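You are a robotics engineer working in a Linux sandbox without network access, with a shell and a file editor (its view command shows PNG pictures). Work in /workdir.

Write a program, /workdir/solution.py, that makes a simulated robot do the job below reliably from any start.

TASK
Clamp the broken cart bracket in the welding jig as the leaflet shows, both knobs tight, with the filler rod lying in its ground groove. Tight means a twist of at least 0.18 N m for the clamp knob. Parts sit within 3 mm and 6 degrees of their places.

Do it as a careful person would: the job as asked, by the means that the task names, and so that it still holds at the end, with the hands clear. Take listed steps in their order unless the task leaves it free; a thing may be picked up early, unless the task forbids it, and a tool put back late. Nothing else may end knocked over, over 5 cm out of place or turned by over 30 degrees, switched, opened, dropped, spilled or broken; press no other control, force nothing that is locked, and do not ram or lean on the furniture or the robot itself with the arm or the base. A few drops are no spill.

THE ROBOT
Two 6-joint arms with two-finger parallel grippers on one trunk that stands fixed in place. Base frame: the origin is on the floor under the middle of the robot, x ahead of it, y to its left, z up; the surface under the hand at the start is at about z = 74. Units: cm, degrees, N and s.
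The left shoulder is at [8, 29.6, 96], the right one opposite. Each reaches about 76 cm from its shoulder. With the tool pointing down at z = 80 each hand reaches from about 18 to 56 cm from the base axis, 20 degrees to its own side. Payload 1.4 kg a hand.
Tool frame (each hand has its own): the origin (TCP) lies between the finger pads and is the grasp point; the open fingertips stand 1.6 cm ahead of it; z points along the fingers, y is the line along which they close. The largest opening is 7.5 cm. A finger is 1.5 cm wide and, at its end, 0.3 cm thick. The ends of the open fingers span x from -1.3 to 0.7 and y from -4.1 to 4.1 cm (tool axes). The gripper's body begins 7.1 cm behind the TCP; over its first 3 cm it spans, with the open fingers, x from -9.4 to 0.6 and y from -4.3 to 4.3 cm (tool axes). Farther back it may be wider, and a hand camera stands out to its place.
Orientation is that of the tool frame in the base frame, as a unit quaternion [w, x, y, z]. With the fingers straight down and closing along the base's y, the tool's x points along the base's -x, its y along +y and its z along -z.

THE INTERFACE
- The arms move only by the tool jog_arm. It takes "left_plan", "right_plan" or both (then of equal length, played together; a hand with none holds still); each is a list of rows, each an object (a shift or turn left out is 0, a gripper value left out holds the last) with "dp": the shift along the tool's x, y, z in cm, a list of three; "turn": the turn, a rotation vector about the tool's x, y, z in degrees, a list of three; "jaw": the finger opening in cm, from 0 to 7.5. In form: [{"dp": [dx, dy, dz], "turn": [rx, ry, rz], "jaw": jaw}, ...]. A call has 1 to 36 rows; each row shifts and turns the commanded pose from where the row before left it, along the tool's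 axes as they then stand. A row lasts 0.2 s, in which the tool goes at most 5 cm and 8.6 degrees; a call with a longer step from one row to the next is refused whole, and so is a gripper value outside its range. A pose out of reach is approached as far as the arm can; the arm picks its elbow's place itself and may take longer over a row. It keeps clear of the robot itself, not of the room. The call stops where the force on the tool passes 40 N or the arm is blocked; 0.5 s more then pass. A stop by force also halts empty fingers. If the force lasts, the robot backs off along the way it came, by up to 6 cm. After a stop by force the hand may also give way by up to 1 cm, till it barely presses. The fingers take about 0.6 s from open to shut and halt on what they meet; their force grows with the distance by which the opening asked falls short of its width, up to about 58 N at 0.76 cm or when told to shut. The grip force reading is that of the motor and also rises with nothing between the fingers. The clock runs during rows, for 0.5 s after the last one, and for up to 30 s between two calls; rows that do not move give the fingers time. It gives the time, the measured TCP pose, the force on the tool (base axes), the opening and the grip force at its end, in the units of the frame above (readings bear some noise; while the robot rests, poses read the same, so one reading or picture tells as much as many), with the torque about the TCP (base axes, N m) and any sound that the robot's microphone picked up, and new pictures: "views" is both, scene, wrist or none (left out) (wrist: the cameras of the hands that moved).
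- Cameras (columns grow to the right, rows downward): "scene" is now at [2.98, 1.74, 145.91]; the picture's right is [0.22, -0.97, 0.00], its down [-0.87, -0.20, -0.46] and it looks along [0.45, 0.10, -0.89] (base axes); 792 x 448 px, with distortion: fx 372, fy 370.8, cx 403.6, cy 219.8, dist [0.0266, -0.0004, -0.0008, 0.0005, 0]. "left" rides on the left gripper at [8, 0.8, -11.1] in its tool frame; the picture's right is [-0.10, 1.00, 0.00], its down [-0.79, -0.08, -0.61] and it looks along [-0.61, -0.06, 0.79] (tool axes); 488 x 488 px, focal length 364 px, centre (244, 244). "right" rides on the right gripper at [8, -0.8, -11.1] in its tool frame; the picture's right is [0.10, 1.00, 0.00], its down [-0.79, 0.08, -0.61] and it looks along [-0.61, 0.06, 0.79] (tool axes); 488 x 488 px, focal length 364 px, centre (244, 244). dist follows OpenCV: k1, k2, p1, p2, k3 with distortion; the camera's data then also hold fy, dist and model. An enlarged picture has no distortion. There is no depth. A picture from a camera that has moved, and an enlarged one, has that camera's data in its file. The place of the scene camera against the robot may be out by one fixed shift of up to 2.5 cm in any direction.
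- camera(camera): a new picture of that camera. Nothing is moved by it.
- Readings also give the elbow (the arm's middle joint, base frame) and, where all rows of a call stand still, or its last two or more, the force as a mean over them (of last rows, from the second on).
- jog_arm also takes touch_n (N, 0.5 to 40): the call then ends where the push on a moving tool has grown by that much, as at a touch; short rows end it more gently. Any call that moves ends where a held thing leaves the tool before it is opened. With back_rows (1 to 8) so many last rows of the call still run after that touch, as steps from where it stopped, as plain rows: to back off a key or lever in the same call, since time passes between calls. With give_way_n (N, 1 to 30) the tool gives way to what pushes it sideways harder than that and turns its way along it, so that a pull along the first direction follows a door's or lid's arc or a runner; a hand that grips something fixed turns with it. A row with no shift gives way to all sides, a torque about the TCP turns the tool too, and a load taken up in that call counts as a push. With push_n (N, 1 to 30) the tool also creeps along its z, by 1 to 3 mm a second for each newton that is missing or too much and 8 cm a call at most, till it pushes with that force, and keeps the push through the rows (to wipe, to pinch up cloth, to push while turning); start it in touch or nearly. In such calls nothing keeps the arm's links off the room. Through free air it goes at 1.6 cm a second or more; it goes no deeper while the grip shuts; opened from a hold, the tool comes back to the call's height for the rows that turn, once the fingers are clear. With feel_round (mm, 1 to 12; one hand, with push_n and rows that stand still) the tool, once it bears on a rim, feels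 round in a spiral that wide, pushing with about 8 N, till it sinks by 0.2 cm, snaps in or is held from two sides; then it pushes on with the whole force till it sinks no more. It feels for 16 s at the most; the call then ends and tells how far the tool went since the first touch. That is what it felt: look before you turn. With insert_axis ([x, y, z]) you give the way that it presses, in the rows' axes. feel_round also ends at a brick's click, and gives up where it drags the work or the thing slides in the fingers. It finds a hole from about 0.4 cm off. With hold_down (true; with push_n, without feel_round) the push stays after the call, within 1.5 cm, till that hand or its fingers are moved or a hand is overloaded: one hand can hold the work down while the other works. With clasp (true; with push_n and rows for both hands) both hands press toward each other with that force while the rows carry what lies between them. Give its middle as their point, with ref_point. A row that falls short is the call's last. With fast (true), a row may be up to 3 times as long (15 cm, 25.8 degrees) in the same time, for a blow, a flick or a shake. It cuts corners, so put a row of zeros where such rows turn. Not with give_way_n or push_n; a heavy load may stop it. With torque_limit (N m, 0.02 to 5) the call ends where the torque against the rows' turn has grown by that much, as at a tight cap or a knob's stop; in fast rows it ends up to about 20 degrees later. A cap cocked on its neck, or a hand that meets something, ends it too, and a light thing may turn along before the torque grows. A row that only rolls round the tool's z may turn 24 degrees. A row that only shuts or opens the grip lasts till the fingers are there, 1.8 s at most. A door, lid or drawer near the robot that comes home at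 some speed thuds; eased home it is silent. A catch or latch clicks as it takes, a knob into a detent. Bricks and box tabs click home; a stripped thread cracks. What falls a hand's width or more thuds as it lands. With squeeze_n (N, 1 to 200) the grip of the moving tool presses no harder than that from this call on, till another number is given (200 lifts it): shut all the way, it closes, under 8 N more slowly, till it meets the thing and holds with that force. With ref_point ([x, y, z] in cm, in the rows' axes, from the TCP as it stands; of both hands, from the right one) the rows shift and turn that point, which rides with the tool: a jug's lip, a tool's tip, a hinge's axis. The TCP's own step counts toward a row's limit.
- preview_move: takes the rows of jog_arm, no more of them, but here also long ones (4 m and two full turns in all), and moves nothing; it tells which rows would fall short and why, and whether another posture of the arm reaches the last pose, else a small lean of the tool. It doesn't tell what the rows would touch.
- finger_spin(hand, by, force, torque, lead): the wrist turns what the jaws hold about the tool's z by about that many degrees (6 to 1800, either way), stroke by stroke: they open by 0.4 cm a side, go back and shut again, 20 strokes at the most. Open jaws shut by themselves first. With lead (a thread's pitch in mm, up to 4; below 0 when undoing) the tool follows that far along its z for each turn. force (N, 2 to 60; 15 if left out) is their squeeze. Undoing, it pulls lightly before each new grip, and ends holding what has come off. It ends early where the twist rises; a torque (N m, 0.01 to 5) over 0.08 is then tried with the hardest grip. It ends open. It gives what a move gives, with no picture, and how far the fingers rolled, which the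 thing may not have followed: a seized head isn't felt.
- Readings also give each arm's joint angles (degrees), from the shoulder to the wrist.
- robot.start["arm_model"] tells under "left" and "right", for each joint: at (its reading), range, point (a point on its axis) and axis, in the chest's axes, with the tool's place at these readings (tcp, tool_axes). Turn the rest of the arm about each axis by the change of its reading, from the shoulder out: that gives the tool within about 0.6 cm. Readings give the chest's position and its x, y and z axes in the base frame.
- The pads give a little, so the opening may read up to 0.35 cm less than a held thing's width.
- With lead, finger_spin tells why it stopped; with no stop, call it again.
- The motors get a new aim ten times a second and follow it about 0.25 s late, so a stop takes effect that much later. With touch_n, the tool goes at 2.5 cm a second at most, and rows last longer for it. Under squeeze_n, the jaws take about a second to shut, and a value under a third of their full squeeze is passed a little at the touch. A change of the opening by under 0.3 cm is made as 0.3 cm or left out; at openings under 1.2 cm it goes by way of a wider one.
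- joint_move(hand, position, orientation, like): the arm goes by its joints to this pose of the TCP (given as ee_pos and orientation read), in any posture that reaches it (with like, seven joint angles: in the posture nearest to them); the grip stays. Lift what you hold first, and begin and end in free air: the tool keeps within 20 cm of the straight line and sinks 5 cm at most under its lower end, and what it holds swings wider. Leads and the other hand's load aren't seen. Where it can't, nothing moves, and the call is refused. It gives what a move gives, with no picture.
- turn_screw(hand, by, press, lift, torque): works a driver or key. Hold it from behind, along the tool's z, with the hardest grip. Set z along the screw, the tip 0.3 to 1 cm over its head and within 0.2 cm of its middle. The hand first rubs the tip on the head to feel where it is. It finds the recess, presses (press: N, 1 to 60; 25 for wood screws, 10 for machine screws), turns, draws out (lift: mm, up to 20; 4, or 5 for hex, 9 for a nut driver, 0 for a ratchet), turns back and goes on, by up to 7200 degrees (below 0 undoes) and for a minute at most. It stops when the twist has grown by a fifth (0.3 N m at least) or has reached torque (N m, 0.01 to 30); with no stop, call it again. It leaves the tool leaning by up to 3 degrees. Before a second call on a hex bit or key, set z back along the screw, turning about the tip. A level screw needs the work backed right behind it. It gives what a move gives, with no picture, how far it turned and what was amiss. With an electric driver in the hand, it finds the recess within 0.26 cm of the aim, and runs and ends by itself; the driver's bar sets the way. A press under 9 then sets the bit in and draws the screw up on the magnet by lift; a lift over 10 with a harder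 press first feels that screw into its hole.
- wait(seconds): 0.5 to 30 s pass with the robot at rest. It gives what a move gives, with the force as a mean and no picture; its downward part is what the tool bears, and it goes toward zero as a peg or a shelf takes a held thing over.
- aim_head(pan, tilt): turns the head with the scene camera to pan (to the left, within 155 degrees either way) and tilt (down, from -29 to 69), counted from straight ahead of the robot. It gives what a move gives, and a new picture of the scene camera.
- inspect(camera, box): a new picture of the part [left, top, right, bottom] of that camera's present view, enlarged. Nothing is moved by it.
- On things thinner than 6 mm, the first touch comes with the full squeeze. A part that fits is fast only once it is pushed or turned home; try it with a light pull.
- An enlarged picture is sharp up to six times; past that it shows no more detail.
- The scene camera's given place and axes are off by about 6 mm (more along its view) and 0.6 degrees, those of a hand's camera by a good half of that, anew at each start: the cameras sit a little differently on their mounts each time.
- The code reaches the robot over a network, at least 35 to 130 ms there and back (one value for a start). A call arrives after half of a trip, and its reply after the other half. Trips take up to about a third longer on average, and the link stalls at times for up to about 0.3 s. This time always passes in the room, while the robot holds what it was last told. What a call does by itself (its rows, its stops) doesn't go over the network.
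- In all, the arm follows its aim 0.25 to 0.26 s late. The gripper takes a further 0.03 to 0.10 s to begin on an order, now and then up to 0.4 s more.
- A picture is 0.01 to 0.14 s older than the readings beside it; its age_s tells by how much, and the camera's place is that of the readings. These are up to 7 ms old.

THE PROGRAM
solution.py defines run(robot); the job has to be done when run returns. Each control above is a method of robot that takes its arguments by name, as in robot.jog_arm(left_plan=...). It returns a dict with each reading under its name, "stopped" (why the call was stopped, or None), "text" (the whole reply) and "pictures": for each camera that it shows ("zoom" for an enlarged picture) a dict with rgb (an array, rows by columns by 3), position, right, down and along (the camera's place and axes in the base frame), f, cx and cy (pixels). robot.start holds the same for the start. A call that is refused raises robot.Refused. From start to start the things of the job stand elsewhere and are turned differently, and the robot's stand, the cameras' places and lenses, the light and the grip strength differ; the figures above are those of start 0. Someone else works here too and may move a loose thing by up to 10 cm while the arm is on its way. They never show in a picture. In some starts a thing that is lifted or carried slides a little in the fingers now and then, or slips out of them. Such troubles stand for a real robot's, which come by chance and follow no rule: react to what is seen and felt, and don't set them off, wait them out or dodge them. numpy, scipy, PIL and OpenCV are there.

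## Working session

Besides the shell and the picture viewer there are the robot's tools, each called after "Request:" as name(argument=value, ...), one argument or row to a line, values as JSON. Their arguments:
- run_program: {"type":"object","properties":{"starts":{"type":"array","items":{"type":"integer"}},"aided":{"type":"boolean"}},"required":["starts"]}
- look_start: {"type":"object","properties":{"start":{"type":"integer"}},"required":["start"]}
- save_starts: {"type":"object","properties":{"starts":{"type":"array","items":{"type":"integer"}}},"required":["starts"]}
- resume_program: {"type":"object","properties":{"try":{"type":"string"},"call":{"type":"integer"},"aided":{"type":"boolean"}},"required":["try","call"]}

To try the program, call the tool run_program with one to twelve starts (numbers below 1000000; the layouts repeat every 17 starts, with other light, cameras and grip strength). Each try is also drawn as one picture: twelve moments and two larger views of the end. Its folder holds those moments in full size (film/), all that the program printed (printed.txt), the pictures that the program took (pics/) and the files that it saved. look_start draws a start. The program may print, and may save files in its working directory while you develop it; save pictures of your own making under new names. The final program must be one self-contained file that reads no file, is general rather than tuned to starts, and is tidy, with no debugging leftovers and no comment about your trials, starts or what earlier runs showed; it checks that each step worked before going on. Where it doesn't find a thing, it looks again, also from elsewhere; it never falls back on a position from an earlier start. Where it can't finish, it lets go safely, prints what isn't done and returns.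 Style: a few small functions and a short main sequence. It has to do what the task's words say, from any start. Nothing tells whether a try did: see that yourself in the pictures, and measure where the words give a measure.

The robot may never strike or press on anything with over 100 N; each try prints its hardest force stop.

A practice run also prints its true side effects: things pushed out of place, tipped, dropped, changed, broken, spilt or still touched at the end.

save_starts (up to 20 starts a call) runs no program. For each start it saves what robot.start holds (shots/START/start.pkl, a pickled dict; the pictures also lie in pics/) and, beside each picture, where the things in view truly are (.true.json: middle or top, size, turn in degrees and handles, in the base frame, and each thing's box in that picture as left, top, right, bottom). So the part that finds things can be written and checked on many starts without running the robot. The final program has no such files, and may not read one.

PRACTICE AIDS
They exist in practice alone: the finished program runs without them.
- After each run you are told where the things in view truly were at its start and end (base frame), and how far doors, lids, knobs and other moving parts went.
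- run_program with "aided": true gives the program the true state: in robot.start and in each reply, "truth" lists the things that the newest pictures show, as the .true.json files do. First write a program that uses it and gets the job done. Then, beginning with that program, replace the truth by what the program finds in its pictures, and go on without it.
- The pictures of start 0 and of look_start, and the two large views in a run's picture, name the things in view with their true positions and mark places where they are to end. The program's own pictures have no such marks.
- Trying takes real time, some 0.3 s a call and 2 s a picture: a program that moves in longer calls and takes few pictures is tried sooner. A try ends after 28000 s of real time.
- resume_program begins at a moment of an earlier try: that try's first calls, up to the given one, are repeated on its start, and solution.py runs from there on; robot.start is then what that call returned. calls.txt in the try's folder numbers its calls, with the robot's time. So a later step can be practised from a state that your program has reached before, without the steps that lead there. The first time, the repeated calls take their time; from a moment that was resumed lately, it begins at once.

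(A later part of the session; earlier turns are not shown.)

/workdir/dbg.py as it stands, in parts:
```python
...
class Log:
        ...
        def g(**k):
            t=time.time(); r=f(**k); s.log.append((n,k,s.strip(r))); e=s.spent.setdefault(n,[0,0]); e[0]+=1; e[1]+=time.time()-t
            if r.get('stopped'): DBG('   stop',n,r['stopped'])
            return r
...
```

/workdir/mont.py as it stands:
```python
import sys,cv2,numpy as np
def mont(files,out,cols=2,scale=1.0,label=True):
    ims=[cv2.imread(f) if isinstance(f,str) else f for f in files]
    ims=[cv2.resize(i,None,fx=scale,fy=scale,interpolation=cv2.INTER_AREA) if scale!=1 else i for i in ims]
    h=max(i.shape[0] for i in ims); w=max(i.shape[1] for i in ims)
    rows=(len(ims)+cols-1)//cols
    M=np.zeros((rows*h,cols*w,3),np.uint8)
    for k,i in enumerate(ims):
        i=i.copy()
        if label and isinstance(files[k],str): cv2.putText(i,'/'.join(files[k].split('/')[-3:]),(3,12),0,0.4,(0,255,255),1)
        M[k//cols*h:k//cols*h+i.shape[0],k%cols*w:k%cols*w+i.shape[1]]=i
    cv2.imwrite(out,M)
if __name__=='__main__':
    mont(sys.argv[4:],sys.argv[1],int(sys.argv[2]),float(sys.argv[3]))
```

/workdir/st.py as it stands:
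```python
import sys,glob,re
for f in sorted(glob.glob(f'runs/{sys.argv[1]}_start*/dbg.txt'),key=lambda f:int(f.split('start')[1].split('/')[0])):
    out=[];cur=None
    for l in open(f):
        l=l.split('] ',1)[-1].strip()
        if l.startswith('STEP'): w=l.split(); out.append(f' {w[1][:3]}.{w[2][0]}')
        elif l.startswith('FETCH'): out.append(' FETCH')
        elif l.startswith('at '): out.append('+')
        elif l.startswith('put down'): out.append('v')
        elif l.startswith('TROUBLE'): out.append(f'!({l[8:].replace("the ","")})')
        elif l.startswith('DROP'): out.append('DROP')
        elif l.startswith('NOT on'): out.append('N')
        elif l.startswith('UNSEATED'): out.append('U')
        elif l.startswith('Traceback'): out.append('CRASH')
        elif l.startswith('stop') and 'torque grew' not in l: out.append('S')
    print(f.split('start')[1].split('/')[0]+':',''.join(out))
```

Request:
run_program(
  starts=[21,22,23,29,31,32,33,38,39,40,48,49],
)

```text
start 21: the program ran to its end; ended at 937 s after 786 calls; force stops 0; side effects: none; picture: runs/023_start21/film.png
truly, at the start (base frame, cm): backing block middle [55.0, 4.5, 75.0], turned 25.0 degrees; heel bar middle [54.0, -21.5, 75.4], turned -29.0 degrees; locating pin middle [44.4, 18.7, 77.2], turned -71.0 degrees; locating pin middle [45.9, 14.6, 77.2], turned -71.0 degrees; round bracket half middle [30.9, 22.4, 75.0], turned -78.0 degrees; square bracket half middle [37.2, -33.4, 75.0], turned -15.0 degrees; clamp strap middle [28.7, 35.7, 74.5], turned 123.0 degrees; clamp strap middle [33.3, -1.0, 74.5], turned 19.0 degrees; filler rod middle [34.0, -21.1, 75.6], turned -65.0 degrees; clamp knob middle [43.0, -24.3, 75.1], turned -128.0 degrees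; clamp knob middle [31.1, -9.6, 75.1], turned -7.0 degrees; drink holder middle [27.5, -53.8, 76.8], turned -90.0 degrees; pin block middle [45.2, 16.7, 75.1], turned -71.0 degrees; console lid middle [36.5, -49.5, 75.2], turned -90.0 degrees; ball cup middle [44.5, -45.5, 75.1], turned -90.0 degrees; ball cup middle [44.5, -52.1, 75.1], turned -90.0 degrees
truly, at the end (base frame, cm): backing block middle [42.5, -3.0, 75.4], turned 90.0 degrees; heel bar middle [48.3, -3.0, 77.0], turned 90.0 degrees; locating pin middle [42.5, -11.5, 77.1], turned -106.0 degrees; locating pin middle [42.5, 5.5, 77.1], turned -75.0 degrees; round bracket half middle [42.5, 2.4, 77.4], turned -90.0 degrees; square bracket half middle [42.5, -8.5, 77.4], turned -90.0 degrees; clamp strap middle [45.3, -7.2, 78.9], turned -90.0 degrees; clamp strap middle [45.4, 1.1, 78.9], turned -90.0 degrees; filler rod middle [42.4, -3.0, 78.3], turned -90.0 degrees; clamp knob middle [45.6, 1.2, 80.5], turned 149.0 degrees; clamp knob middle [45.6, -7.3, 80.5], turned -146.0 degrees; rod rest middle [34.0, -21.1, 74.8], turned -65.0 degrees; drink holder middle [27.5, -53.8, 76.8], turned -90.0 degrees; console lid middle [36.5, -49.5, 75.2], turned -90.0 degrees; ball cup middle [44.5, -45.5, 75.1], turned -90.0 degrees; pin block middle [45.1, 16.6, 75.1], turned -71.0 degrees
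Done.

start 22: the program ran to its end; ended at 1005 s after 811 calls; force stops 0; side effects: none; picture: runs/023_start22/film.png
truly, at the start (base frame, cm): backing block middle [25.7, 26.8, 75.0], turned -3.0 degrees; heel bar middle [57.4, -0.5, 75.4], turned 73.0 degrees; locating pin middle [59.5, 37.1, 77.2], turned -77.0 degrees; locating pin middle [60.5, 32.8, 77.2], turned -77.0 degrees; round bracket half middle [55.4, 19.0, 75.0], turned -78.0 degrees; square bracket half middle [38.3, -21.2, 75.0], turned 45.0 degrees; clamp strap middle [38.1, 44.5, 74.5], turned -131.0 degrees; clamp strap middle [27.1, 37.2, 74.5], turned 117.0 degrees; filler rod middle [26.2, -12.9, 75.6], turned -122.0 degrees; clamp knob middle [48.3, -22.2, 75.1], turned 141.0 degrees; clamp knob middle [29.5, 6.1, 75.1], turned -144.0 degrees; drink holder middle [27.5, -43.8, 76.8], turned -90.0 degrees; console lid middle [36.5, -39.5, 75.2], turned -90.0 degrees; ball cup middle [44.5, -35.5, 75.1], turned -90.0 degrees; ball cup middle [44.5, -42.1, 75.1], turned -90.0 degrees; ball cup middle [44.5, -48.7, 75.1], turned -90.0 degrees
truly, at the end (base frame, cm): backing block middle [42.5, 7.0, 75.4], turned 90.0 degrees; heel bar middle [48.3, 7.0, 77.0], turned 90.0 degrees; locating pin middle [42.5, -1.5, 77.1], turned -134.0 degrees; locating pin middle [42.5, 15.5, 77.1], turned -90.0 degrees; round bracket half middle [42.6, 12.3, 77.4], turned -90.0 degrees; square bracket half middle [42.5, 1.5, 77.4], turned -89.0 degrees; clamp strap middle [45.4, 11.1, 78.9], turned -90.0 degrees; clamp strap middle [45.4, 2.7, 78.9], turned -90.0 degrees; filler rod middle [42.5, 6.9, 78.3], turned -90.0 degrees; clamp knob middle [45.7, 2.9, 80.5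], turned 76.0 degrees; clamp knob middle [45.6, 11.2, 80.5], turned 157.0 degrees; drink holder middle [27.5, -43.8, 76.8], turned -90.0 degrees; console lid middle [36.5, -39.5, 75.2], turned -90.0 degrees; rod rest middle [26.2, -12.9, 74.8], turned -122.0 degrees; ball cup middle [44.5, -35.5, 75.1], turned -90.0 degrees; stem cap middle [26.5, -55.5, 74.7], turned -90.0 degrees
Done.

start 23: the program ran to its end; ended at 257 s after 194 calls; force stops 0; side effects: none; picture: runs/023_start23/film.png
truly, at the start (base frame, cm): backing block middle [39.9, 23.0, 75.0], turned -91.0 degrees; heel bar middle [55.5, -23.6, 75.4], turned 105.0 degrees; locating pin middle [51.7, 16.1, 77.2], turned -104.0 degrees; locating pin middle [50.6, 11.8, 77.2], turned -104.0 degrees; round bracket half middle [52.1, 38.1, 75.0], turned -153.0 degrees; square bracket half middle [45.1, -40.6, 75.0], turned 52.0 degrees; clamp strap middle [55.5, 1.6, 74.5], turned 85.0 degrees; clamp strap middle [32.2, 7.4, 74.5], turned 5.0 degrees; filler rod middle [29.1, -24.7, 75.6], turned -126.0 degrees; clamp knob middle [27.7, -2.8, 75.1], turned -72.0 degrees; clamp knob middle [55.7, -6.6, 75.1], turned 178.0 degrees; drink holder middle [27.5, -58.8, 76.8], turned -90.0 degrees; console lid middle [36.5, -54.5, 75.2], turned -90.0 degrees; ball cup middle [44.5, -50.5, 75.1], turned -90.0 degrees; rod rest middle [29.1, -24.7, 74.8], turned -126.0 degrees; ball cup middle [44.5, -57.1, 75.1], turned -90.0 degrees
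truly, at the end (base frame, cm): backing block middle [42.4, -8.1, 75.4], turned -90.0 degrees; heel bar middle [48.3, -8.0, 77.0], turned -90.0 degrees; locating pin middle [42.5, -16.5, 77.1], turned -136.0 degrees; locating pin middle [42.5, 0.5, 77.1], turned -120.0 degrees; round bracket half middle [52.1, 38.1, 75.0], turned -153.0 degrees; square bracket half middle [45.1, -40.6, 75.0], turned 52.0 degrees; clamp strap middle [55.5, 1.6, 74.5], turned 85.0 degrees; clamp strap middle [32.2, 7.4, 74.5], turned 5.0 degrees; filler rod middle [29.1, -24.7, 75.6], turned -126.0 degrees; clamp knob middle [27.7, -2.8, 75.1], turned -72.0 degrees; clamp knob middle [55.7, -6.6, 75.1], turned 178.0 degrees; rod rest middle [29.1, -24.7, 74.8], turned -126.0 degrees; drink holder middle [27.5, -58.8, 76.8], turned -90.0 degrees; console lid middle [36.5, -54.5, 75.2], turned -90.0 degrees; ball cup middle [44.5, -50.5, 75.1], turned -90.0 degrees
Not done, since the round is out of reach: round, square, strap, strap, knob, knob, rod

start 29: the program ran to its end; ended at 227 s after 332 calls; force stops 0; side effects: none; picture: runs/023_start29/film.png
truly, at the start (base frame, cm): backing block middle [31.4, 4.4, 75.0], turned -83.0 degrees; heel bar middle [33.9, -30.8, 75.4], turned 146.0 degrees; locating pin middle [36.9, 30.2, 77.2], turned -82.0 degrees; locating pin middle [37.5, 25.9, 77.2], turned -82.0 degrees; round bracket half middle [21.2, 13.3, 75.0], turned 68.0 degrees; square bracket half middle [49.5, -31.4, 75.0], turned 130.0 degrees; clamp strap middle [33.6, 15.9, 74.5], turned 57.0 degrees; clamp strap middle [53.2, 18.7, 74.5], turned 14.0 degrees; filler rod middle [28.2, -22.3, 75.6], turned -61.0 degrees; clamp knob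 middle [31.6, -4.3, 75.1], turned -63.0 degrees; clamp knob middle [29.1, -13.6, 75.1], turned 159.0 degrees; pin block middle [37.2, 28.0, 75.1], turned -82.0 degrees; rod rest middle [28.2, -22.3, 74.8], turned -61.0 degrees
truly, at the end (base frame, cm): backing block middle [42.5, -3.0, 75.4], turned -90.0 degrees; heel bar middle [35.5, -28.3, 74.8], turned 153.0 degrees; locating pin middle [42.5, -11.5, 77.1], turned -120.0 degrees; locating pin middle [42.5, 5.5, 77.1], turned -105.0 degrees; round bracket half middle [21.2, 13.3, 75.0], turned 68.0 degrees; square bracket half middle [49.5, -31.4, 75.0], turned 130.0 degrees; clamp strap middle [33.6, 15.9, 74.5], turned 57.0 degrees; clamp strap middle [53.2, 18.7, 74.5], turned 14.0 degrees; filler rod middle [28.2, -22.3, 75.6], turned -61.0 degrees; clamp knob middle [31.6, -4.3, 75.1], turned -63.0 degrees; clamp knob middle [29.1, -13.6, 75.1], turned 159.0 degrees; rod rest middle [28.2, -22.3, 74.8], turned -61.0 degrees; pin block middle [37.2, 28.0, 75.1], turned -82.0 degrees; drink holder middle [27.5, -53.8, 76.8], turned -90.0 degrees; console lid middle [36.5, -49.5, 75.2], turned -90.0 degrees; ball cup middle [44.5, -45.5, 75.1], turned -90.0 degrees
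Not done, since no heel is to be seen: heel, round, square, strap, strap, knob, knob, rod

start 31: the program ran to its end; ended at 591 s after 520 calls; force stops 7, the hardest at 45 N; side effects: none; picture: runs/023_start31/film.png
truly, at the start (base frame, cm): backing block middle [58.1, 13.4, 75.0], turned -37.0 degrees; heel bar middle [57.2, -38.7, 75.4], turned 91.0 degrees; locating pin middle [55.2, 26.6, 77.2], turned -101.0 degrees; locating pin middle [54.4, 22.3, 77.2], turned -101.0 degrees; round bracket half middle [39.9, 11.9, 75.0], turned 130.0 degrees; square bracket half middle [50.8, -28.1, 75.0], turned -105.0 degrees; clamp strap middle [44.5, 23.2, 74.5], turned -145.0 degrees; clamp strap middle [32.9, 25.4, 74.5], turned -29.0 degrees; filler rod middle [35.8, -12.9, 75.6], turned -59.0 degrees; clamp knob middle [46.6, -42.8, 75.1], turned 67.0 degrees; clamp knob middle [31.2, -35.7, 75.1], turned 71.0 degrees; rod rest middle [35.8, -12.9, 74.8], turned -59.0 degrees; pin block middle [54.8, 24.4, 75.1], turned -101.0 degrees
truly, at the end (base frame, cm): backing block middle [47.5, -8.1, 75.4], turned -90.0 degrees; heel bar middle [52.2, -8.0, 80.2], turned -90.0 degrees; locating pin middle [47.5, -16.5, 77.1], turned -136.0 degrees; locating pin middle [47.5, 0.5, 77.1], turned -121.0 degrees; round bracket half middle [47.5, -2.5, 77.4], turned -90.0 degrees; square bracket half middle [47.5, -13.5, 77.4], turned -90.0 degrees; clamp strap middle [59.8, -7.0, 74.5], turned -66.0 degrees; clamp strap middle [35.4, -21.9, 74.5], turned -90.0 degrees; filler rod middle [35.8, -12.9, 75.6], turned -59.0 degrees; clamp knob middle [46.6, -42.8, 75.1], turned 67.0 degrees; clamp knob middle [31.2, -35.7, 75.1],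 turned 71.0 degrees; rod rest middle [35.8, -12.9, 74.8], turned -59.0 degrees; drink holder middle [32.5, -58.8, 76.8], turned -90.0 degrees; console lid middle [41.5, -54.5, 75.2], turned -90.0 degrees
Not done, since the strap does not go in: strap, knob, knob, rod

start 32: the program ran to its end; ended at 899 s after 798 calls; force stops 0; side effects: none; picture: runs/023_start32/film.png
truly, at the start (base frame, cm): backing block middle [37.3, 20.6, 75.0], turned -6.0 degrees; heel bar middle [28.1, -33.4, 75.4], turned 13.0 degrees; locating pin middle [58.6, 19.6, 77.2], turned -70.0 degrees; round bracket half middle [28.9, -1.4, 75.0], turned -77.0 degrees; square bracket half middle [28.5, -43.7, 75.0], turned -166.0 degrees; clamp strap middle [29.8, 10.1, 74.5], turned -171.0 degrees; clamp strap middle [43.2, 11.0, 74.5], turned -59.0 degrees; filler rod middle [26.6, -19.5, 75.6], turned -68.0 degrees; clamp knob middle [29.9, -11.7, 75.1], turned 1.0 degrees; clamp knob middle [51.8, -34.0, 75.1], turned 97.0 degrees; rod rest middle [26.6, -19.5, 74.8], turned -68.0 degrees; pin block middle [57.8, 21.7, 75.1], turned -70.0 degrees
truly, at the end (base frame, cm): backing block middle [42.5, -8.1, 75.4], turned 90.0 degrees; heel bar middle [48.3, -8.1, 77.0], turned 90.0 degrees; locating pin middle [42.5, -16.5, 77.1], turned -106.0 degrees; locating pin middle [42.5, 0.5, 77.1], turned -106.0 degrees; round bracket half middle [42.6, -2.7, 77.4], turned -90.0 degrees; square bracket half middle [42.6, -13.5, 77.4], turned -90.0 degrees; clamp strap middle [45.4, -3.8, 78.9], turned -90.0 degrees; clamp strap middle [45.4, -12.2, 78.9], turned -90.0 degrees; filler rod middle [42.5, -8.1, 78.3], turned -90.0 degrees; clamp knob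 middle [45.7, -3.9, 80.5], turned -69.0 degrees; clamp knob middle [45.8, -12.2, 80.5], turned 0.0 degrees; rod rest middle [26.6, -19.5, 74.8], turned -68.0 degrees; drink holder middle [27.5, -58.8, 76.8], turned -90.0 degrees; console lid middle [36.5, -54.5, 75.2], turned -90.0 degrees; ball cup middle [44.5, -50.5, 75.1], turned -90.0 degrees
Done.

start 33: the program ran to its end; ended at 214 s after 155 calls; force stops 0; side effects: none; picture: runs/023_start33/film.png
truly, at the start (base frame, cm): backing block middle [62.2, 33.4, 75.0], turned -42.0 degrees; heel bar middle [44.9, -30.6, 75.4], turned -59.0 degrees; locating pin middle [49.5, 36.6, 77.2], turned -125.0 degrees; locating pin middle [47.0, 32.9, 77.2], turned -125.0 degrees; round bracket half middle [28.0, 8.4, 75.0], turned -170.0 degrees; square bracket half middle [35.6, -29.5, 75.0], turned -94.0 degrees; clamp strap middle [29.9, 35.7, 74.5], turned 125.0 degrees; clamp strap middle [40.9, 20.5, 74.5], turned -56.0 degrees; filler rod middle [39.0, -17.8, 75.6], turned -120.0 degrees; clamp knob middle [51.7, -16.3, 75.1], turned 27.0 degrees; clamp knob middle [32.0, -5.5, 75.1], turned 125.0 degrees; rod rest middle [39.0, -17.8, 74.8], turned -120.0 degrees; pin block middle [48.2, 34.7, 75.1], turned -125.0 degrees; weld set-up leaflet middle [66.4, 5.7, 87.3], turned -89.0 degrees
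truly, at the end (base frame, cm): backing block middle [42.5, 2.0, 75.4], turned -89.0 degrees; heel bar middle [44.9, -30.6, 75.4], turned -59.0 degrees; locating pin middle [49.4, 36.6, 77.2], turned -112.0 degrees; locating pin middle [42.5, -6.5, 77.1], turned -180.0 degrees; round bracket half middle [28.0, 8.4, 75.0], turned -170.0 degrees; square bracket half middle [35.6, -29.5, 75.0], turned -94.0 degrees; clamp strap middle [29.9, 35.7, 74.5], turned 125.0 degrees; clamp strap middle [40.9, 20.5, 74.5], turned -56.0 degrees; filler rod middle [39.0, -17.8, 75.6], turned -120.0 degrees; clamp knob middle [51.7, -16.3, 75.1], turned 27.0 degrees; clamp knob middle [32.0, -5.5, 75.1], turned 125.0 degrees; drink holder middle [27.5, -48.8, 76.8], turned -90.0 degrees; console lid middle [36.5, -44.5, 75.2], turned -90.0 degrees; rod rest middle [39.0, -17.8, 74.8], turned -120.0 degrees; ball cup middle [44.5, -40.5, 75.1], turned -90.0 degrees; pin block middle [48.2, 34.8, 75.1], turned -124.0 degrees
Not done, since no pin is to be seen: pin, heel, round, square, strap, strap, knob, knob, rod

start 38: the program ran to its end; ended at 939 s after 748 calls; force stops 0; side effects: none; picture: runs/023_start38/film.png
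truly, at the start (base frame, cm): backing block middle [55.0, 4.5, 75.0], turned 25.0 degrees; heel bar middle [54.0, -21.5, 75.4], turned -29.0 degrees; locating pin middle [44.4, 18.8, 77.2], turned -71.0 degrees; locating pin middle [45.9, 14.6, 77.2], turned -71.0 degrees; round bracket half middle [30.9, 22.4, 75.0], turned -78.0 degrees; square bracket half middle [37.2, -33.4, 75.0], turned -15.0 degrees; clamp strap middle [28.7, 35.7, 74.5], turned 123.0 degrees; clamp strap middle [33.3, -1.0, 74.5], turned 19.0 degrees; filler rod middle [34.0, -21.1, 75.6], turned -64.0 degrees; clamp knob middle [43.0, -24.3, 75.1], turned -128.0 degrees; clamp knob middle [31.1, -9.6, 75.1], turned -7.0 degrees; pin block middle [45.2, 16.7, 75.1], turned -71.0 degrees; rod rest middle [34.0, -21.1, 74.8], turned -64.0 degrees
truly, at the end (base frame, cm): backing block middle [42.6, -3.0, 75.4], turned 90.0 degrees; heel bar middle [48.3, -3.1, 77.0], turned 90.0 degrees; locating pin middle [42.5, -11.5, 77.1], turned -106.0 degrees; locating pin middle [42.5, 5.5, 77.1], turned -75.0 degrees; round bracket half middle [42.5, 2.4, 77.4], turned -90.0 degrees; square bracket half middle [42.4, -8.4, 77.4], turned -90.0 degrees; clamp strap middle [45.3, -7.2, 78.9], turned -90.0 degrees; clamp strap middle [45.3, 1.2, 78.9], turned -90.0 degrees; filler rod middle [42.3, -3.0, 78.3], turned -90.0 degrees; clamp knob middle [45.6, 1.3, 80.5], turned 153.0 degrees; clamp knob middle [45.6, -7.3, 80.5], turned -141.0 degrees; rod rest middle [34.0, -21.0, 74.8], turned -64.0 degrees; drink holder middle [27.5, -53.8, 76.8], turned -90.0 degrees; console lid middle [36.5, -49.5, 75.2], turned -90.0 degrees; ball cup middle [44.5, -45.5, 75.1], turned -90.0 degrees; pin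 block middle [45.1, 16.7, 75.1], turned -71.0 degrees
Done.

start 39: the program ran to its end; ended at 1023 s after 880 calls; force stops 0; side effects: none; picture: runs/023_start39/film.png
truly, at the start (base frame, cm): backing block middle [25.6, 26.8, 75.0], turned -3.0 degrees; heel bar middle [57.4, -0.5, 75.4], turned 73.0 degrees; locating pin middle [59.5, 37.1, 77.2], turned -77.0 degrees; locating pin middle [60.5, 32.8, 77.2], turned -77.0 degrees; round bracket half middle [55.4, 19.0, 75.0], turned -78.0 degrees; square bracket half middle [38.3, -21.2, 75.0], turned 45.0 degrees; clamp strap middle [38.1, 44.5, 74.5], turned -131.0 degrees; clamp strap middle [27.1, 37.2, 74.5], turned 117.0 degrees; filler rod middle [26.2, -12.9, 75.6], turned -122.0 degrees; clamp knob middle [48.3, -22.2, 75.1], turned 141.0 degrees; clamp knob middle [29.5, 6.1, 75.1], turned -144.0 degrees; drink holder middle [27.5, -43.8, 76.8], turned -90.0 degrees; console lid middle [36.5, -39.5, 75.2], turned -90.0 degrees; ball cup middle [44.5, -35.5, 75.1], turned -90.0 degrees; ball cup middle [44.5, -42.1, 75.1], turned -90.0 degrees; ball cup middle [44.5, -48.7, 75.1], turned -90.0 degrees
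truly, at the end (base frame, cm): backing block middle [42.5, 6.9, 75.4], turned 90.0 degrees; heel bar middle [48.3, 7.0, 77.0], turned 90.0 degrees; locating pin middle [42.5, -1.5, 77.1], turned -135.0 degrees; locating pin middle [42.5, 15.5, 77.1], turned -90.0 degrees; round bracket half middle [42.5, 12.4, 77.4], turned -90.0 degrees; square bracket half middle [42.6, 1.5, 77.4], turned -90.0 degrees; clamp strap middle [45.3, 11.1, 78.9], turned -90.0 degrees; clamp strap middle [45.4, 2.8, 78.9], turned -90.0 degrees; filler rod middle [42.4, 7.0, 78.3], turned -90.0 degrees; clamp knob middle [45.7, 2.9, 80.5], turned 82.0 degrees; clamp knob middle [45.6, 11.3, 80.5], turned 151.0 degrees; drink holder middle [27.5, -43.8, 76.8], turned -90.0 degrees; console lid middle [36.5, -39.5, 75.2], turned -90.0 degrees; rod rest middle [26.2, -12.9, 74.8], turned -122.0 degrees; ball cup middle [44.5, -35.5, 75.1], turned -90.0 degrees; ball cup middle [44.5, -42.1, 75.1], turned -90.0 degrees
Done.

start 40: the program ran to its end; ended at 254 s after 200 calls; force stops 0; side effects: none; picture: runs/023_start40/film.png
truly, at the start (base frame, cm): backing block middle [39.9, 23.0, 75.0], turned -91.0 degrees; heel bar middle [55.5, -23.6, 75.4], turned 105.0 degrees; locating pin middle [51.7, 16.1, 77.2], turned -104.0 degrees; locating pin middle [50.6, 11.9, 77.2], turned -104.0 degrees; round bracket half middle [52.1, 38.1, 75.0], turned -152.0 degrees; square bracket half middle [45.1, -40.6, 75.0], turned 52.0 degrees; clamp strap middle [55.5, 1.6, 74.5], turned 85.0 degrees; clamp strap middle [32.2, 7.4, 74.5], turned 5.0 degrees; filler rod middle [29.1, -24.7, 75.6], turned -126.0 degrees; clamp knob middle [27.7, -2.7, 75.1],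 turned -72.0 degrees; clamp knob middle [55.7, -6.6, 75.1], turned 178.0 degrees; rod rest middle [29.1, -24.7, 74.8], turned -126.0 degrees; pin block middle [51.1, 14.0, 75.1], turned -104.0 degrees
truly, at the end (base frame, cm): backing block middle [42.5, -8.0, 75.4], turned -90.0 degrees; heel bar middle [48.3, -8.0, 77.0], turned -90.0 degrees; locating pin middle [42.5, -16.5, 77.1], turned -135.0 degrees; locating pin middle [42.5, 0.5, 77.1], turned -120.0 degrees; round bracket half middle [52.1, 38.1, 75.0], turned -152.0 degrees; square bracket half middle [45.1, -40.6, 75.0], turned 52.0 degrees; clamp strap middle [55.5, 1.6, 74.5], turned 85.0 degrees; clamp strap middle [32.2, 7.4, 74.5], turned 5.0 degrees; filler rod middle [29.1, -24.7, 75.6], turned -126.0 degrees; clamp knob middle [27.7, -2.7, 75.1], turned -72.0 degrees; clamp knob middle [55.7, -6.6, 75.1], turned 178.0 degrees; rod rest middle [29.1, -24.7, 74.8], turned -126.0 degrees; drink holder middle [27.5, -58.8, 76.8], turned -90.0 degrees; console lid middle [36.5, -54.5, 75.2], turned -90.0 degrees; ball cup middle [44.5, -50.5, 75.1], turned -90.0 degrees
Not done, since the round is out of reach: round, square, strap, strap, knob, knob, rod

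start 48: the program ran to its end; ended at 1013 s after 821 calls; force stops 0; side effects: none; picture: runs/023_start48/film.png
truly, at the start (base frame, cm): backing block middle [58.1, 13.4, 75.0], turned -37.0 degrees; heel bar middle [57.2, -38.7, 75.4], turned 91.0 degrees; locating pin middle [55.2, 26.6, 77.2], turned -101.0 degrees; locating pin middle [54.4, 22.3, 77.2], turned -101.0 degrees; round bracket half middle [39.9, 11.9, 75.0], turned 130.0 degrees; square bracket half middle [50.8, -28.1, 75.0], turned -105.0 degrees; clamp strap middle [44.5, 23.2, 74.5], turned -145.0 degrees; clamp strap middle [32.9, 25.4, 74.5], turned -29.0 degrees; filler rod middle [35.8, -12.9, 75.6], turned -59.0 degrees; clamp knob middle [46.6, -42.8, 75.1], turned 67.0 degrees; clamp knob middle [31.2, -35.7, 75.1], turned 71.0 degrees; rod rest middle [35.8, -12.9, 74.8], turned -59.0 degrees; pin block middle [54.8, 24.4, 75.1], turned -101.0 degrees
truly, at the end (base frame, cm): backing block middle [47.5, -8.1, 75.4], turned -90.0 degrees; heel bar middle [53.3, -8.0, 77.0], turned -90.0 degrees; locating pin middle [47.5, -16.6, 77.1], turned -150.0 degrees; locating pin middle [47.5, 0.5, 77.1], turned -121.0 degrees; round bracket half middle [47.6, -2.6, 77.4], turned -90.0 degrees; square bracket half middle [47.6, -13.6, 77.4], turned -90.0 degrees; clamp strap middle [50.4, -3.9, 78.9], turned -90.0 degrees; clamp strap middle [50.4, -12.2, 78.9], turned -90.0 degrees; filler rod middle [47.4, -8.1, 78.2], turned -90.0 degrees; clamp knob middle [50.7, -3.9, 80.5], turned -74.0 degrees; clamp knob middle [50.7, -12.3, 80.5], turned -68.0 degrees; rod rest middle [35.8, -12.9, 74.8], turned -59.0 degrees; drink holder middle [32.5, -58.8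, 76.8], turned -90.0 degrees; console lid middle [41.5, -54.5, 75.2], turned -90.0 degrees
Done.

start 49: the program ran to its end; ended at 126 s after 97 calls; force stops 0; side effects: none; picture: runs/023_start49/film.png
truly, at the start (base frame, cm): backing block middle [37.3, 20.6, 75.0], turned -6.0 degrees; heel bar middle [28.1, -33.4, 75.4], turned 13.0 degrees; round bracket half middle [28.9, -1.4, 75.0], turned -77.0 degrees; square bracket half middle [28.5, -43.7, 75.0], turned -166.0 degrees; clamp strap middle [29.8, 10.1, 74.5], turned -171.0 degrees; clamp strap middle [43.2, 11.0, 74.5], turned -59.0 degrees; filler rod middle [26.6, -19.5, 75.6], turned -68.0 degrees; clamp knob middle [29.9, -11.7, 75.1], turned 1.0 degrees; clamp knob middle [51.8, -34.0, 75.1], turned 97.0 degrees; rod rest middle [26.6, -19.5, 74.8], turned -68.0 degrees; pin block middle [57.8, 21.7, 75.1], turned -70.0 degrees
truly, at the end (base frame, cm): backing block middle [42.5, -8.0, 75.4], turned 90.0 degrees; heel bar middle [28.1, -33.4, 75.4], turned 13.0 degrees; locating pin middle [57.1, 23.8, 77.2], turned -70.0 degrees; locating pin middle [58.6, 19.6, 77.2], turned -70.0 degrees; round bracket half middle [28.9, -1.4, 75.0], turned -77.0 degrees; square bracket half middle [28.5, -43.7, 75.0], turned -166.0 degrees; clamp strap middle [29.8, 10.1, 74.5], turned -171.0 degrees; clamp strap middle [43.2, 11.0, 74.5], turned -59.0 degrees; filler rod middle [26.6, -19.5, 75.6], turned -68.0 degrees; clamp knob middle [29.9, -11.7, 75.1], turned 1.0 degrees; clamp knob middle [51.8, -34.0, 75.1], turned 97.0 degrees; rod rest middle [26.6, -19.5, 74.8], turned -68.0 degrees; drink holder middle [27.5, -58.8, 76.8], turned -90.0 degrees; console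 lid middle [36.5, -54.5, 75.2], turned -90.0 degrees; ball cup middle [44.5, -50.5, 75.1], turned -90.0 degrees
Not done, since the pin is out of reach: pin, pin, heel, round, square, strap, strap, knob, knob, rod
```

```bash
cd /workdir; python3 st.py 023
```

```text
21:  blo.l+ pin.l+ pin.l+ hee.r+ rou.l+ squ.r+ str.r+ str.lv str.r+ kno.r+ kno.r+ rod.r+
22:  blo.l+ pin.l+ pin.l+ hee.rSDROP!(a part slipped out of fingers) hee.r+ rou.l+ squ.rv squ.r+ str.lv str.l+ str.l+ kno.l+ kno.r+ rod.l+
23:  blo.l+ pin.l+ pin.l+ hee.r+ rou.l!(round is out of reach) rou.l!(round is out of reach) rou.l!(round is out of reach)
29:  blo.r+ pin.l+ pin.l+ hee.rSDROP!(a part slipped out of fingers)!(no heel is to be seen)!(no heel is to be seen)
31:  blo.l+ pin.l++ pin.l+ hee.r+ rou.l+ squ.r+ str.lNNNNNN+S str.rSDROP!(a part slipped out of fingers) str.rNNNNNS+NNNNS+NNNNS+!(strap does not go in)v str.rNNNNNNS+NNNNNNS+NNNNNNS+!(strap does not go in)v
32:  blo.l+ pin.l++ pin.l+ hee.r+ rou.r+ squ.r+ str.l!(strap is not where it was) str.l+ str.r+ kno.r+ kno.r+ rod.r+
33:  blo.lv blo.l+ pin.l+ pin.lSDROP!(a part slipped out of fingers)!(no pin is to be seen)!(no pin is to be seen)
38:  blo.l+ pin.l+ pin.l+ hee.r+ rou.l+ squ.r+ str.r+ str.lv str.r+ kno.r+ kno.r+ rod.r+
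39:  blo.l+ pin.l+ pin.l+ hee.r+ rou.l+ squ.r!(square is not where it was) squ.rv squ.r+ str.l+ str.lv str.lSDROP!(a part slipped out of fingers) str.l+ kno.l+ kno.r+ rod.l+
40:  blo.l+ pin.l+ pin.l+ hee.r+ rou.l!(round is out of reach) rou.l!(round is out of reach) rou.l!(round is out of reach)
48:  blo.l+ pin.l++ pin.l+ hee.r+ rou.l+ squ.r+ str.l+ str.r+ kno.rv kno.r+ kno.r+ rod.r+
49:  blo.l+ pin.l!(pin is out of reach) pin.l!(pin is out of reach) pin.l!(pin is out of reach)
```

```bash
cd /workdir && for s in 22 29 31 33 39; do echo "== $s"; grep -B4 -A1 "DROP" runs/023_start$s/dbg.txt | cut -c1-210; done; echo; sed -n '/STEP heel/,/SEATED heel/p' runs/023_start31/dbg.txt | cut -c1-150; grep -h "measure" runs/023_start*/dbg.txt | awk -F'[][]' '{split($4,a," "); if (a[4]^2+a[5]^2+a[6]^2>0.05 || a[2]^2>6) print}' | cut -c1-120
```

```text
== 22
[198 265s]    locate heel 0.77 [ 0.37 -0.19 -0.29  0.16 -0.08 -0.01] d036
[200 266s]    gripped 1.51 1.58 [ 0.09  0.31  0.32  0.06 -0.03  0.01] [ 0.  -0.7  0.4]
[201 268s]    travel right [48.7   5.92 85.37 89.94 40.23  0.  ] hits 2 3 cruise 86.16
[203 269s]    stop jog_arm stopped in row 4 (right hand): the held thing left the tool; the commanded pose is now the measured one
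[203 269s]    DROP heel 0.00 [56.27 -1.23 86.28 74.38 40.15  0.67]
[203 269s] TROUBLE a part slipped out of the fingers
== 29
[317 269s]    locate heel 0.76 [ 0.41 -0.77 -0.1   0.13 -0.05 -0.09] d036
[319 270s]    gripped 1.53 1.58 [-0.    0.2  -0.14 -0.09 -0.02 -0.04] [-0.7 -1.   3.6]
[320 272s]    travel right [48.48 -2.7  85.41 89.81 24.76  0.  ] hits 0 3 cruise 86.19
[322 273s]    stop jog_arm stopped in row 6 (right hand): the held thing left the tool; the commanded pose is now the measured one
[322 273s]    DROP heel 0.00 [ 34.42 -27.74  86.27 -24.04  25.11   0.61]
[322 273s] TROUBLE a part slipped out of the fingers
== 31
[323 407s]    locate strap 0.62 [ 0.2  -0.09  0.08 -0.02 -0.06  0.03] d068
[325 408s]    gripped 2.08 2.16 [-0.11 -0.42  0.03  0.04 -0.06 -0.04] [0.6 1.6 2.3]
[326 409s]    travel right [ 50.88 -14.04  84.53   0.07  39.82   0.  ] hits 0 3 cruise 85.05
[328 410s]    stop jog_arm stopped in row 3 (right hand): the held thing left the tool; the commanded pose is now the measured one
[328 410s]    DROP strap 0.00 [32.77 22.86 84.49 61.67 39.44  0.25]
[328 410s] TROUBLE a part slipped out of the fingers
== 33
[140 252s]    locate pin 0.54 [ 0.27  0.12 -0.34 -0.07  0.04  0.35] d032
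[142 253s]    locate pin 0.57 [-0.11 -0.24  0.28 -0.04  0.11 -0.  ] d033
[144 255s]    gripped 1.08 1.20 [-0.37 -0.32  0.    0.08 -0.08  0.01] [ 0.  -0.4  0. ]
[145 256s]    stop jog_arm stopped in row 5 (left hand): the held thing left the tool; the commanded pose is now the measured one
[145 256s]    DROP pin 0.00 [50.69 36.2  82.77 10.66 19.93  0.5 ]
[145 256s] TROUBLE a part slipped out of the fingers
== 39
[439 472s]    locate strap 0.75 [ 0.07  0.23  0.29 -0.01  0.01 -0.02] d067
[441 473s]    gripped 2.10 2.16 [-0.19 -0.    0.19 -0.    0.01  0.01] [-0.9  1.   0.7]
[442 474s]    travel left [44.6   0.97 84.69 -0.17 19.94  0.  ] hits 0 3 cruise 85.19
[444 475s]    stop jog_arm stopped in row 4 (left hand): the held thing left the tool; the commanded pose is now the measured one
[444 475s]    DROP strap 0.00 [34.68 29.61 85.29 84.86 20.89 -0.01]
[444 475s] TROUBLE a part slipped out of the fingers

[165 247s] STEP heel right 2.12 [ 58.32 -39.45  76.86 -88.79  35.     0.  ] [ 54.28 -10.55  78.51  90.07  35.     0.  ]
[165 247s]    travel right [ 58.32 -39.45  81.46 -88.79  35.     0.  ] hits 0 3 cruise 81.46
[168 252s]    locate heel 0.79 [-0.34 -0.32 -0.2  -0.39 -0.83  0.21] d037
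[170 253s]    locate heel 0.72 [-0.03 -1.12  0.21  0.07 -0.1   0.06] d038
[172 255s]    gripped 1.54 1.58 [ 0.   -0.11 -0.16  0.14  0.02  0.04] [-2.2 -0.5  0.1]
[173 256s]    travel right [ 54.28 -10.51  85.44  90.07  35.22   0.  ] hits 0 3 cruise 86.22
[178 267s]    measure 0.61 slid [ 2.63  0.5  -0.46  0.4  -0.1   0.16] hand [-0.4  -0.21 -0.19  0.29 -0.06  0.07] d039 d040
[178 267s]       miss [ 1.26  2.54  1.48 -0.52  0.51 -1.84] 0.80
[180 270s]       miss [ 0.24  0.43 -0.22 -0.11 -0.11  0.01] 0.17
[182 271s]       miss [ 0.03 -0.07 -0.3   0.18 -0.14  0.21] 0.25
[184 273s]       miss [-0.14  0.32 -0.19 -0.1  -0.12 -0.14] 0.17
[186 274s]       miss [-0.03  0.08 -0.17 -0.03 -0.04 -0.04] 0.06
[187 276s]       sink 1.14 [ 0.02  0.23 -0.18 -0.08 -0.03 -0.94] [-1.  -0.8  3.3] [-0.19 -0.02 -0.05]
[188 277s]       at [ 0.12  0.08  0.04  0.01  0.03 -0.42]
[189 278s]       sink 0.80 [ 1.    0.17 -0.05 -0.08  0.2  -0.16] [ 1.  0. 10.] [-0.3  -0.02  0.  ]
[190 279s]       down [ 1.09  0.14 -0.23  0.04  0.1   3.84]
[195 286s] SEATED heel 0.32 [-0.68  7.57 -0.74 -0.07 -0.03  0.17] d041 d042
[207 283s]    measure 0.67 slid [ 1.09 -1.22 -0.43 -0.16 -0.02  0.26] hand [ 0.31 -0.06  0.01  0.11  0.01 -0.03] d043 d0
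[241 316s]    measure 0.69 slid [ 1.36  2.67 -0.22 -0.05  0.05 -0.07] hand [-0.13 -0.12 -0.03  0.22  0.07  0.11] d049 d0
[290 353s]    measure 0.61 slid [-1.24 -3.96  0.84  0.24 -0.02  0.2 ] hand [-0.14 -0.74  0.48 -0.18  0.4  -0.06] d055 d0
[551 587s]    short ['stopped in row 10 (right hand): the torque grew by the amount asked; the commanded pose is now the
[558 599s]    short ['stopped in row 3 (right hand): the torque grew by the amount asked; the commanded pose is now the 
[739 754s]    short ['stopped in row 7 (right hand): the torque grew by the amount asked; the commanded pose is now the 
[109 166s]    measure 0.74 slid [ 1.37  0.91 -1.28  0.05  0.04 -0.24] hand [-0.09  0.1   0.05  0.11 -0.02 -0.07] d019 d0
[141 206s]    measure 0.79 slid [ 0.21  0.91  0.09  0.13 -0.01  0.19] hand [ 0.18 -0.11 -0.11 -0.03 -0.21 -0.05] d025 d0
[221 287s]    measure 0.82 slid [ 1.06  0.39 -0.53 -0.12  0.04  0.35] hand [-0.28 -0.17  0.11  0.13  0.1  -0.04] d039 d0
[254 318s]    measure 0.66 slid [ 1.12  2.6  -1.73 -0.08  0.03  0.05] hand [ 0.06 -0.44 -0.11 -0.01 -0.02  0.01] d045 d0
[629 647s]    short ['stopped in row 6 (left hand): the torque grew by the amount asked; the commanded pose is now the m
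[724 795s]    short ['stopped in row 11 (right hand): the torque grew by the amount asked; the commanded pose is now the
[730 806s]    short ['stopped in row 3 (right hand): the torque grew by the amount asked; the commanded pose is now the 
[178 267s]    measure 0.61 slid [ 2.63  0.5  -0.46  0.4  -0.1   0.16] hand [-0.4  -0.21 -0.19  0.29 -0.06  0.07] d039 d0
[248 341s]    measure 0.55 slid [-0.22  2.59  0.81  0.08  0.01 -0.28] hand [-0.16 -0.26  0.17  0.04  0.15  0.03] d051 d0
[288 377s]    measure 0.60 slid [ 0.16  1.1  -1.67 -0.14  0.06  0.2 ] hand [ 0.08 -0.52  0.14  0.05 -0.19 -0.09] d057 d0
[308 394s]    short ['stopped in row 2 (left hand): the force on the tool passed its limit at 42 N (the readings are fro
[379 448s]    short ['stopped in row 6 (right hand): the force on the tool passed its limit at 43 N (the readings are fr
[401 469s]    short ['stopped in row 6 (right hand): the force on the tool passed its limit at 43 N (the readings are fr
[423 487s]    short ['stopped in row 5 (right hand): the force on the tool passed its limit at 42 N (the readings are fr
[466 532s]    short ['stopped in row 4 (right hand): the force on the tool passed its limit at 45 N (the readings are fr
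[488 554s]    short ['stopped in row 4 (right hand): the force on the tool passed its limit at 45 N (the readings are fr
[510 576s]    short ['stopped in row 4 (right hand): the force on the tool passed its limit at 45 N (the readings are fr
[280 290s]    measure 0.54 slid [ 0.72  0.04 -0.05 -0.26  0.03  0.26] hand [-0.27  0.08 -0.21  0.09  0.02 -0.11] d045 d0
[397 365s]    measure 0.67 slid [ 1.76 -0.33 -0.17 -0.12  0.01  0.29] hand [-0.26 -0.96 -0.38 -0.2  -0.15 -0.1 ] d058 d0
[425 389s]    measure 0.73 slid [-0.79 -0.1   1.04 -0.22 -0.01  0.21] hand [-0.02 -0.75  0.12 -0.14  0.14 -0.09] d064 d0
[631 562s]    short ['stopped in row 10 (right hand): the torque grew by the amount asked; the commanded pose is now the
[638 576s]    short ['stopped in row 3 (right hand): the torque grew by the amount asked; the commanded pose is now the 
[736 716s]    short ['stopped in row 9 (right hand): the torque grew by the amount asked; the commanded pose is now the 
[744 731s]    short ['stopped in row 3 (right hand): the torque grew by the amount asked; the commanded pose is now the 
[153 238s]    measure 0.68 slid [ 2.14  0.27 -0.24  0.13 -0.01  0.22] hand [-0.26 -0.29 -0.08  0.03 -0.11 -0.07] d037 d0
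[199 280s]    measure 0.63 slid [ 1.76 -0.89 -0.42 -0.21  0.03  0.41] hand [ 0.2  -0.22  0.01  0.11  0.16 -0.02] d043 d0
[350 417s]    measure 0.66 slid [-0.46 -0.3   0.37 -0.03  0.    0.25] hand [ 0.26 -0.21  0.66 -0.01  0.02 -0.12] d064 d0
[521 593s]    short ['stopped in row 11 (right hand): the torque grew by the amount asked; the commanded pose is now the
[527 604s]    short ['stopped in row 3 (right hand): the torque grew by the amount asked; the commanded pose is now the 
[620 643s]    measure 0.50 slid [ 0.51  0.48  1.44  0.07  0.14 -0.19] hand [-0.27 -0.27  0.24 -0.    0.09 -0.06] d082 d0
[694 769s]    short ['stopped in row 10 (right hand): the torque grew by the amount asked; the commanded pose is now the
[701 781s]    short ['stopped in row 3 (right hand): the torque grew by the amount asked; the commanded pose is now the 
[108 163s]    measure 0.74 slid [ 2.03  1.57 -0.83  0.25  0.06 -0.48] hand [-0.01 -0.01  0.06 -0.   -0.05 -0.14] d019 d0
[209 275s]    measure 0.67 slid [ 1.46 -1.23  0.08 -0.34 -0.05  0.87] hand [-0.27 -0.36  0.08  0.24  0.06  0.01] d037 d0
[696 675s]    short ['stopped in row 5 (left hand): the torque grew by the amount asked; the commanded pose is now the m
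[796 830s]    short ['stopped in row 11 (right hand): the torque grew by the amount asked; the commanded pose is now the
[803 843s]    short ['stopped in row 3 (right hand): the torque grew by the amount asked; the commanded pose is now the 
[215 307s]    measure 0.69 slid [-1.62  0.98 -0.85  0.4  -0.01 -0.36] hand [-0.34  0.17 -0.54 -0.09  0.23 -0.29] d045 d0
[600 634s]    short ['stopped in row 9 (right hand): the torque grew by the amount asked; the commanded pose is now the 
[608 649s]    short ['stopped in row 3 (right hand): the torque grew by the amount asked; the commanded pose is now the 
[760 818s]    short ['stopped in row 10 (right hand): the torque grew by the amount asked; the commanded pose is now the
[767 832s]    short ['stopped in row 3 (right hand): the torque grew by the amount asked; the commanded pose is now the 
```

```bash
cd /workdir && python3 mont.py v/a.png 3 0.7 runs/023_start31/d0{39,40,41}.jpg runs/023_start39/d0{37,38}.jpg runs/023_start31/d042.jpg; grep -h SEATED runs/023_start*/dbg.txt | awk '{print $4,$5,$0}' | sed 's/\[[0-9]* [0-9]*s\] SEATED [a-z]* [0-9.]*//; s/d[0-9][0-9][0-9]//g' | python3 -c "
import sys,re,numpy as np
D={}
for l in sys.stdin:
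    w=l.replace('[',' ').replace(']',' ').split(); D.setdefault(w[0],[]).append([float(x) for x in w[1:8]])
np.set_printoptions(precision=2,suppress=True,linewidth=150)
for k,v in D.items():
    v=np.array(v); g=v[v[:,0]>0.4]; print(k,len(v),len(g),'min',g[:,0].min(),'mean',g.mean(0),'max dev',abs(g-g.mean(0)).max(0)[1:])"
```

```text
block 12 12 min 0.89 mean [ 0.9  -0.07 -0.07  0.09  0.02 -0.04  0.07] max dev [0.48 0.12 0.49 0.07 0.06 0.04]
pin 21 21 min 0.73 mean [ 0.78  0.02 -0.22  0.02  0.02  0.01  0.09] max dev [0.21 0.4  0.37 0.03 0.03 0.05]
heel 9 8 min 0.86 mean [ 0.88 -0.37 -1.23 -0.46  0.08 -0.05 -0.03] max dev [0.17 0.43 0.31 0.06 0.06 0.05]
round 7 7 min 0.7 mean [ 0.74 -0.22  1.1  -0.27  0.05 -0.02  0.05] max dev [0.27 0.24 0.45 0.06 0.08 0.05]
square 7 7 min 0.68 mean [ 0.69  0.16  1.93  0.36  0.06 -0.   -0.  ] max dev [0.27 0.25 0.44 0.1  0.06 0.04]
strap 13 12 min 0.81 mean [ 0.85 -0.21 -0.29  0.12  0.03 -0.   -0.01] max dev [2.02 0.2  0.43 0.03 0.05 0.02]
knob 12 12 min 0.62 mean [ 0.65  0.15 -0.28 -1.05  0.02  0.02 -0.  ] max dev [0.31 0.28 6.63 0.03 0.03 0.01]
rod 6 6 min 0.7 mean [ 0.77  0.15 -0.48 -0.   -0.13 -0.01  0.12] max dev [1.3  0.45 0.3  0.14 0.02 0.08]
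```

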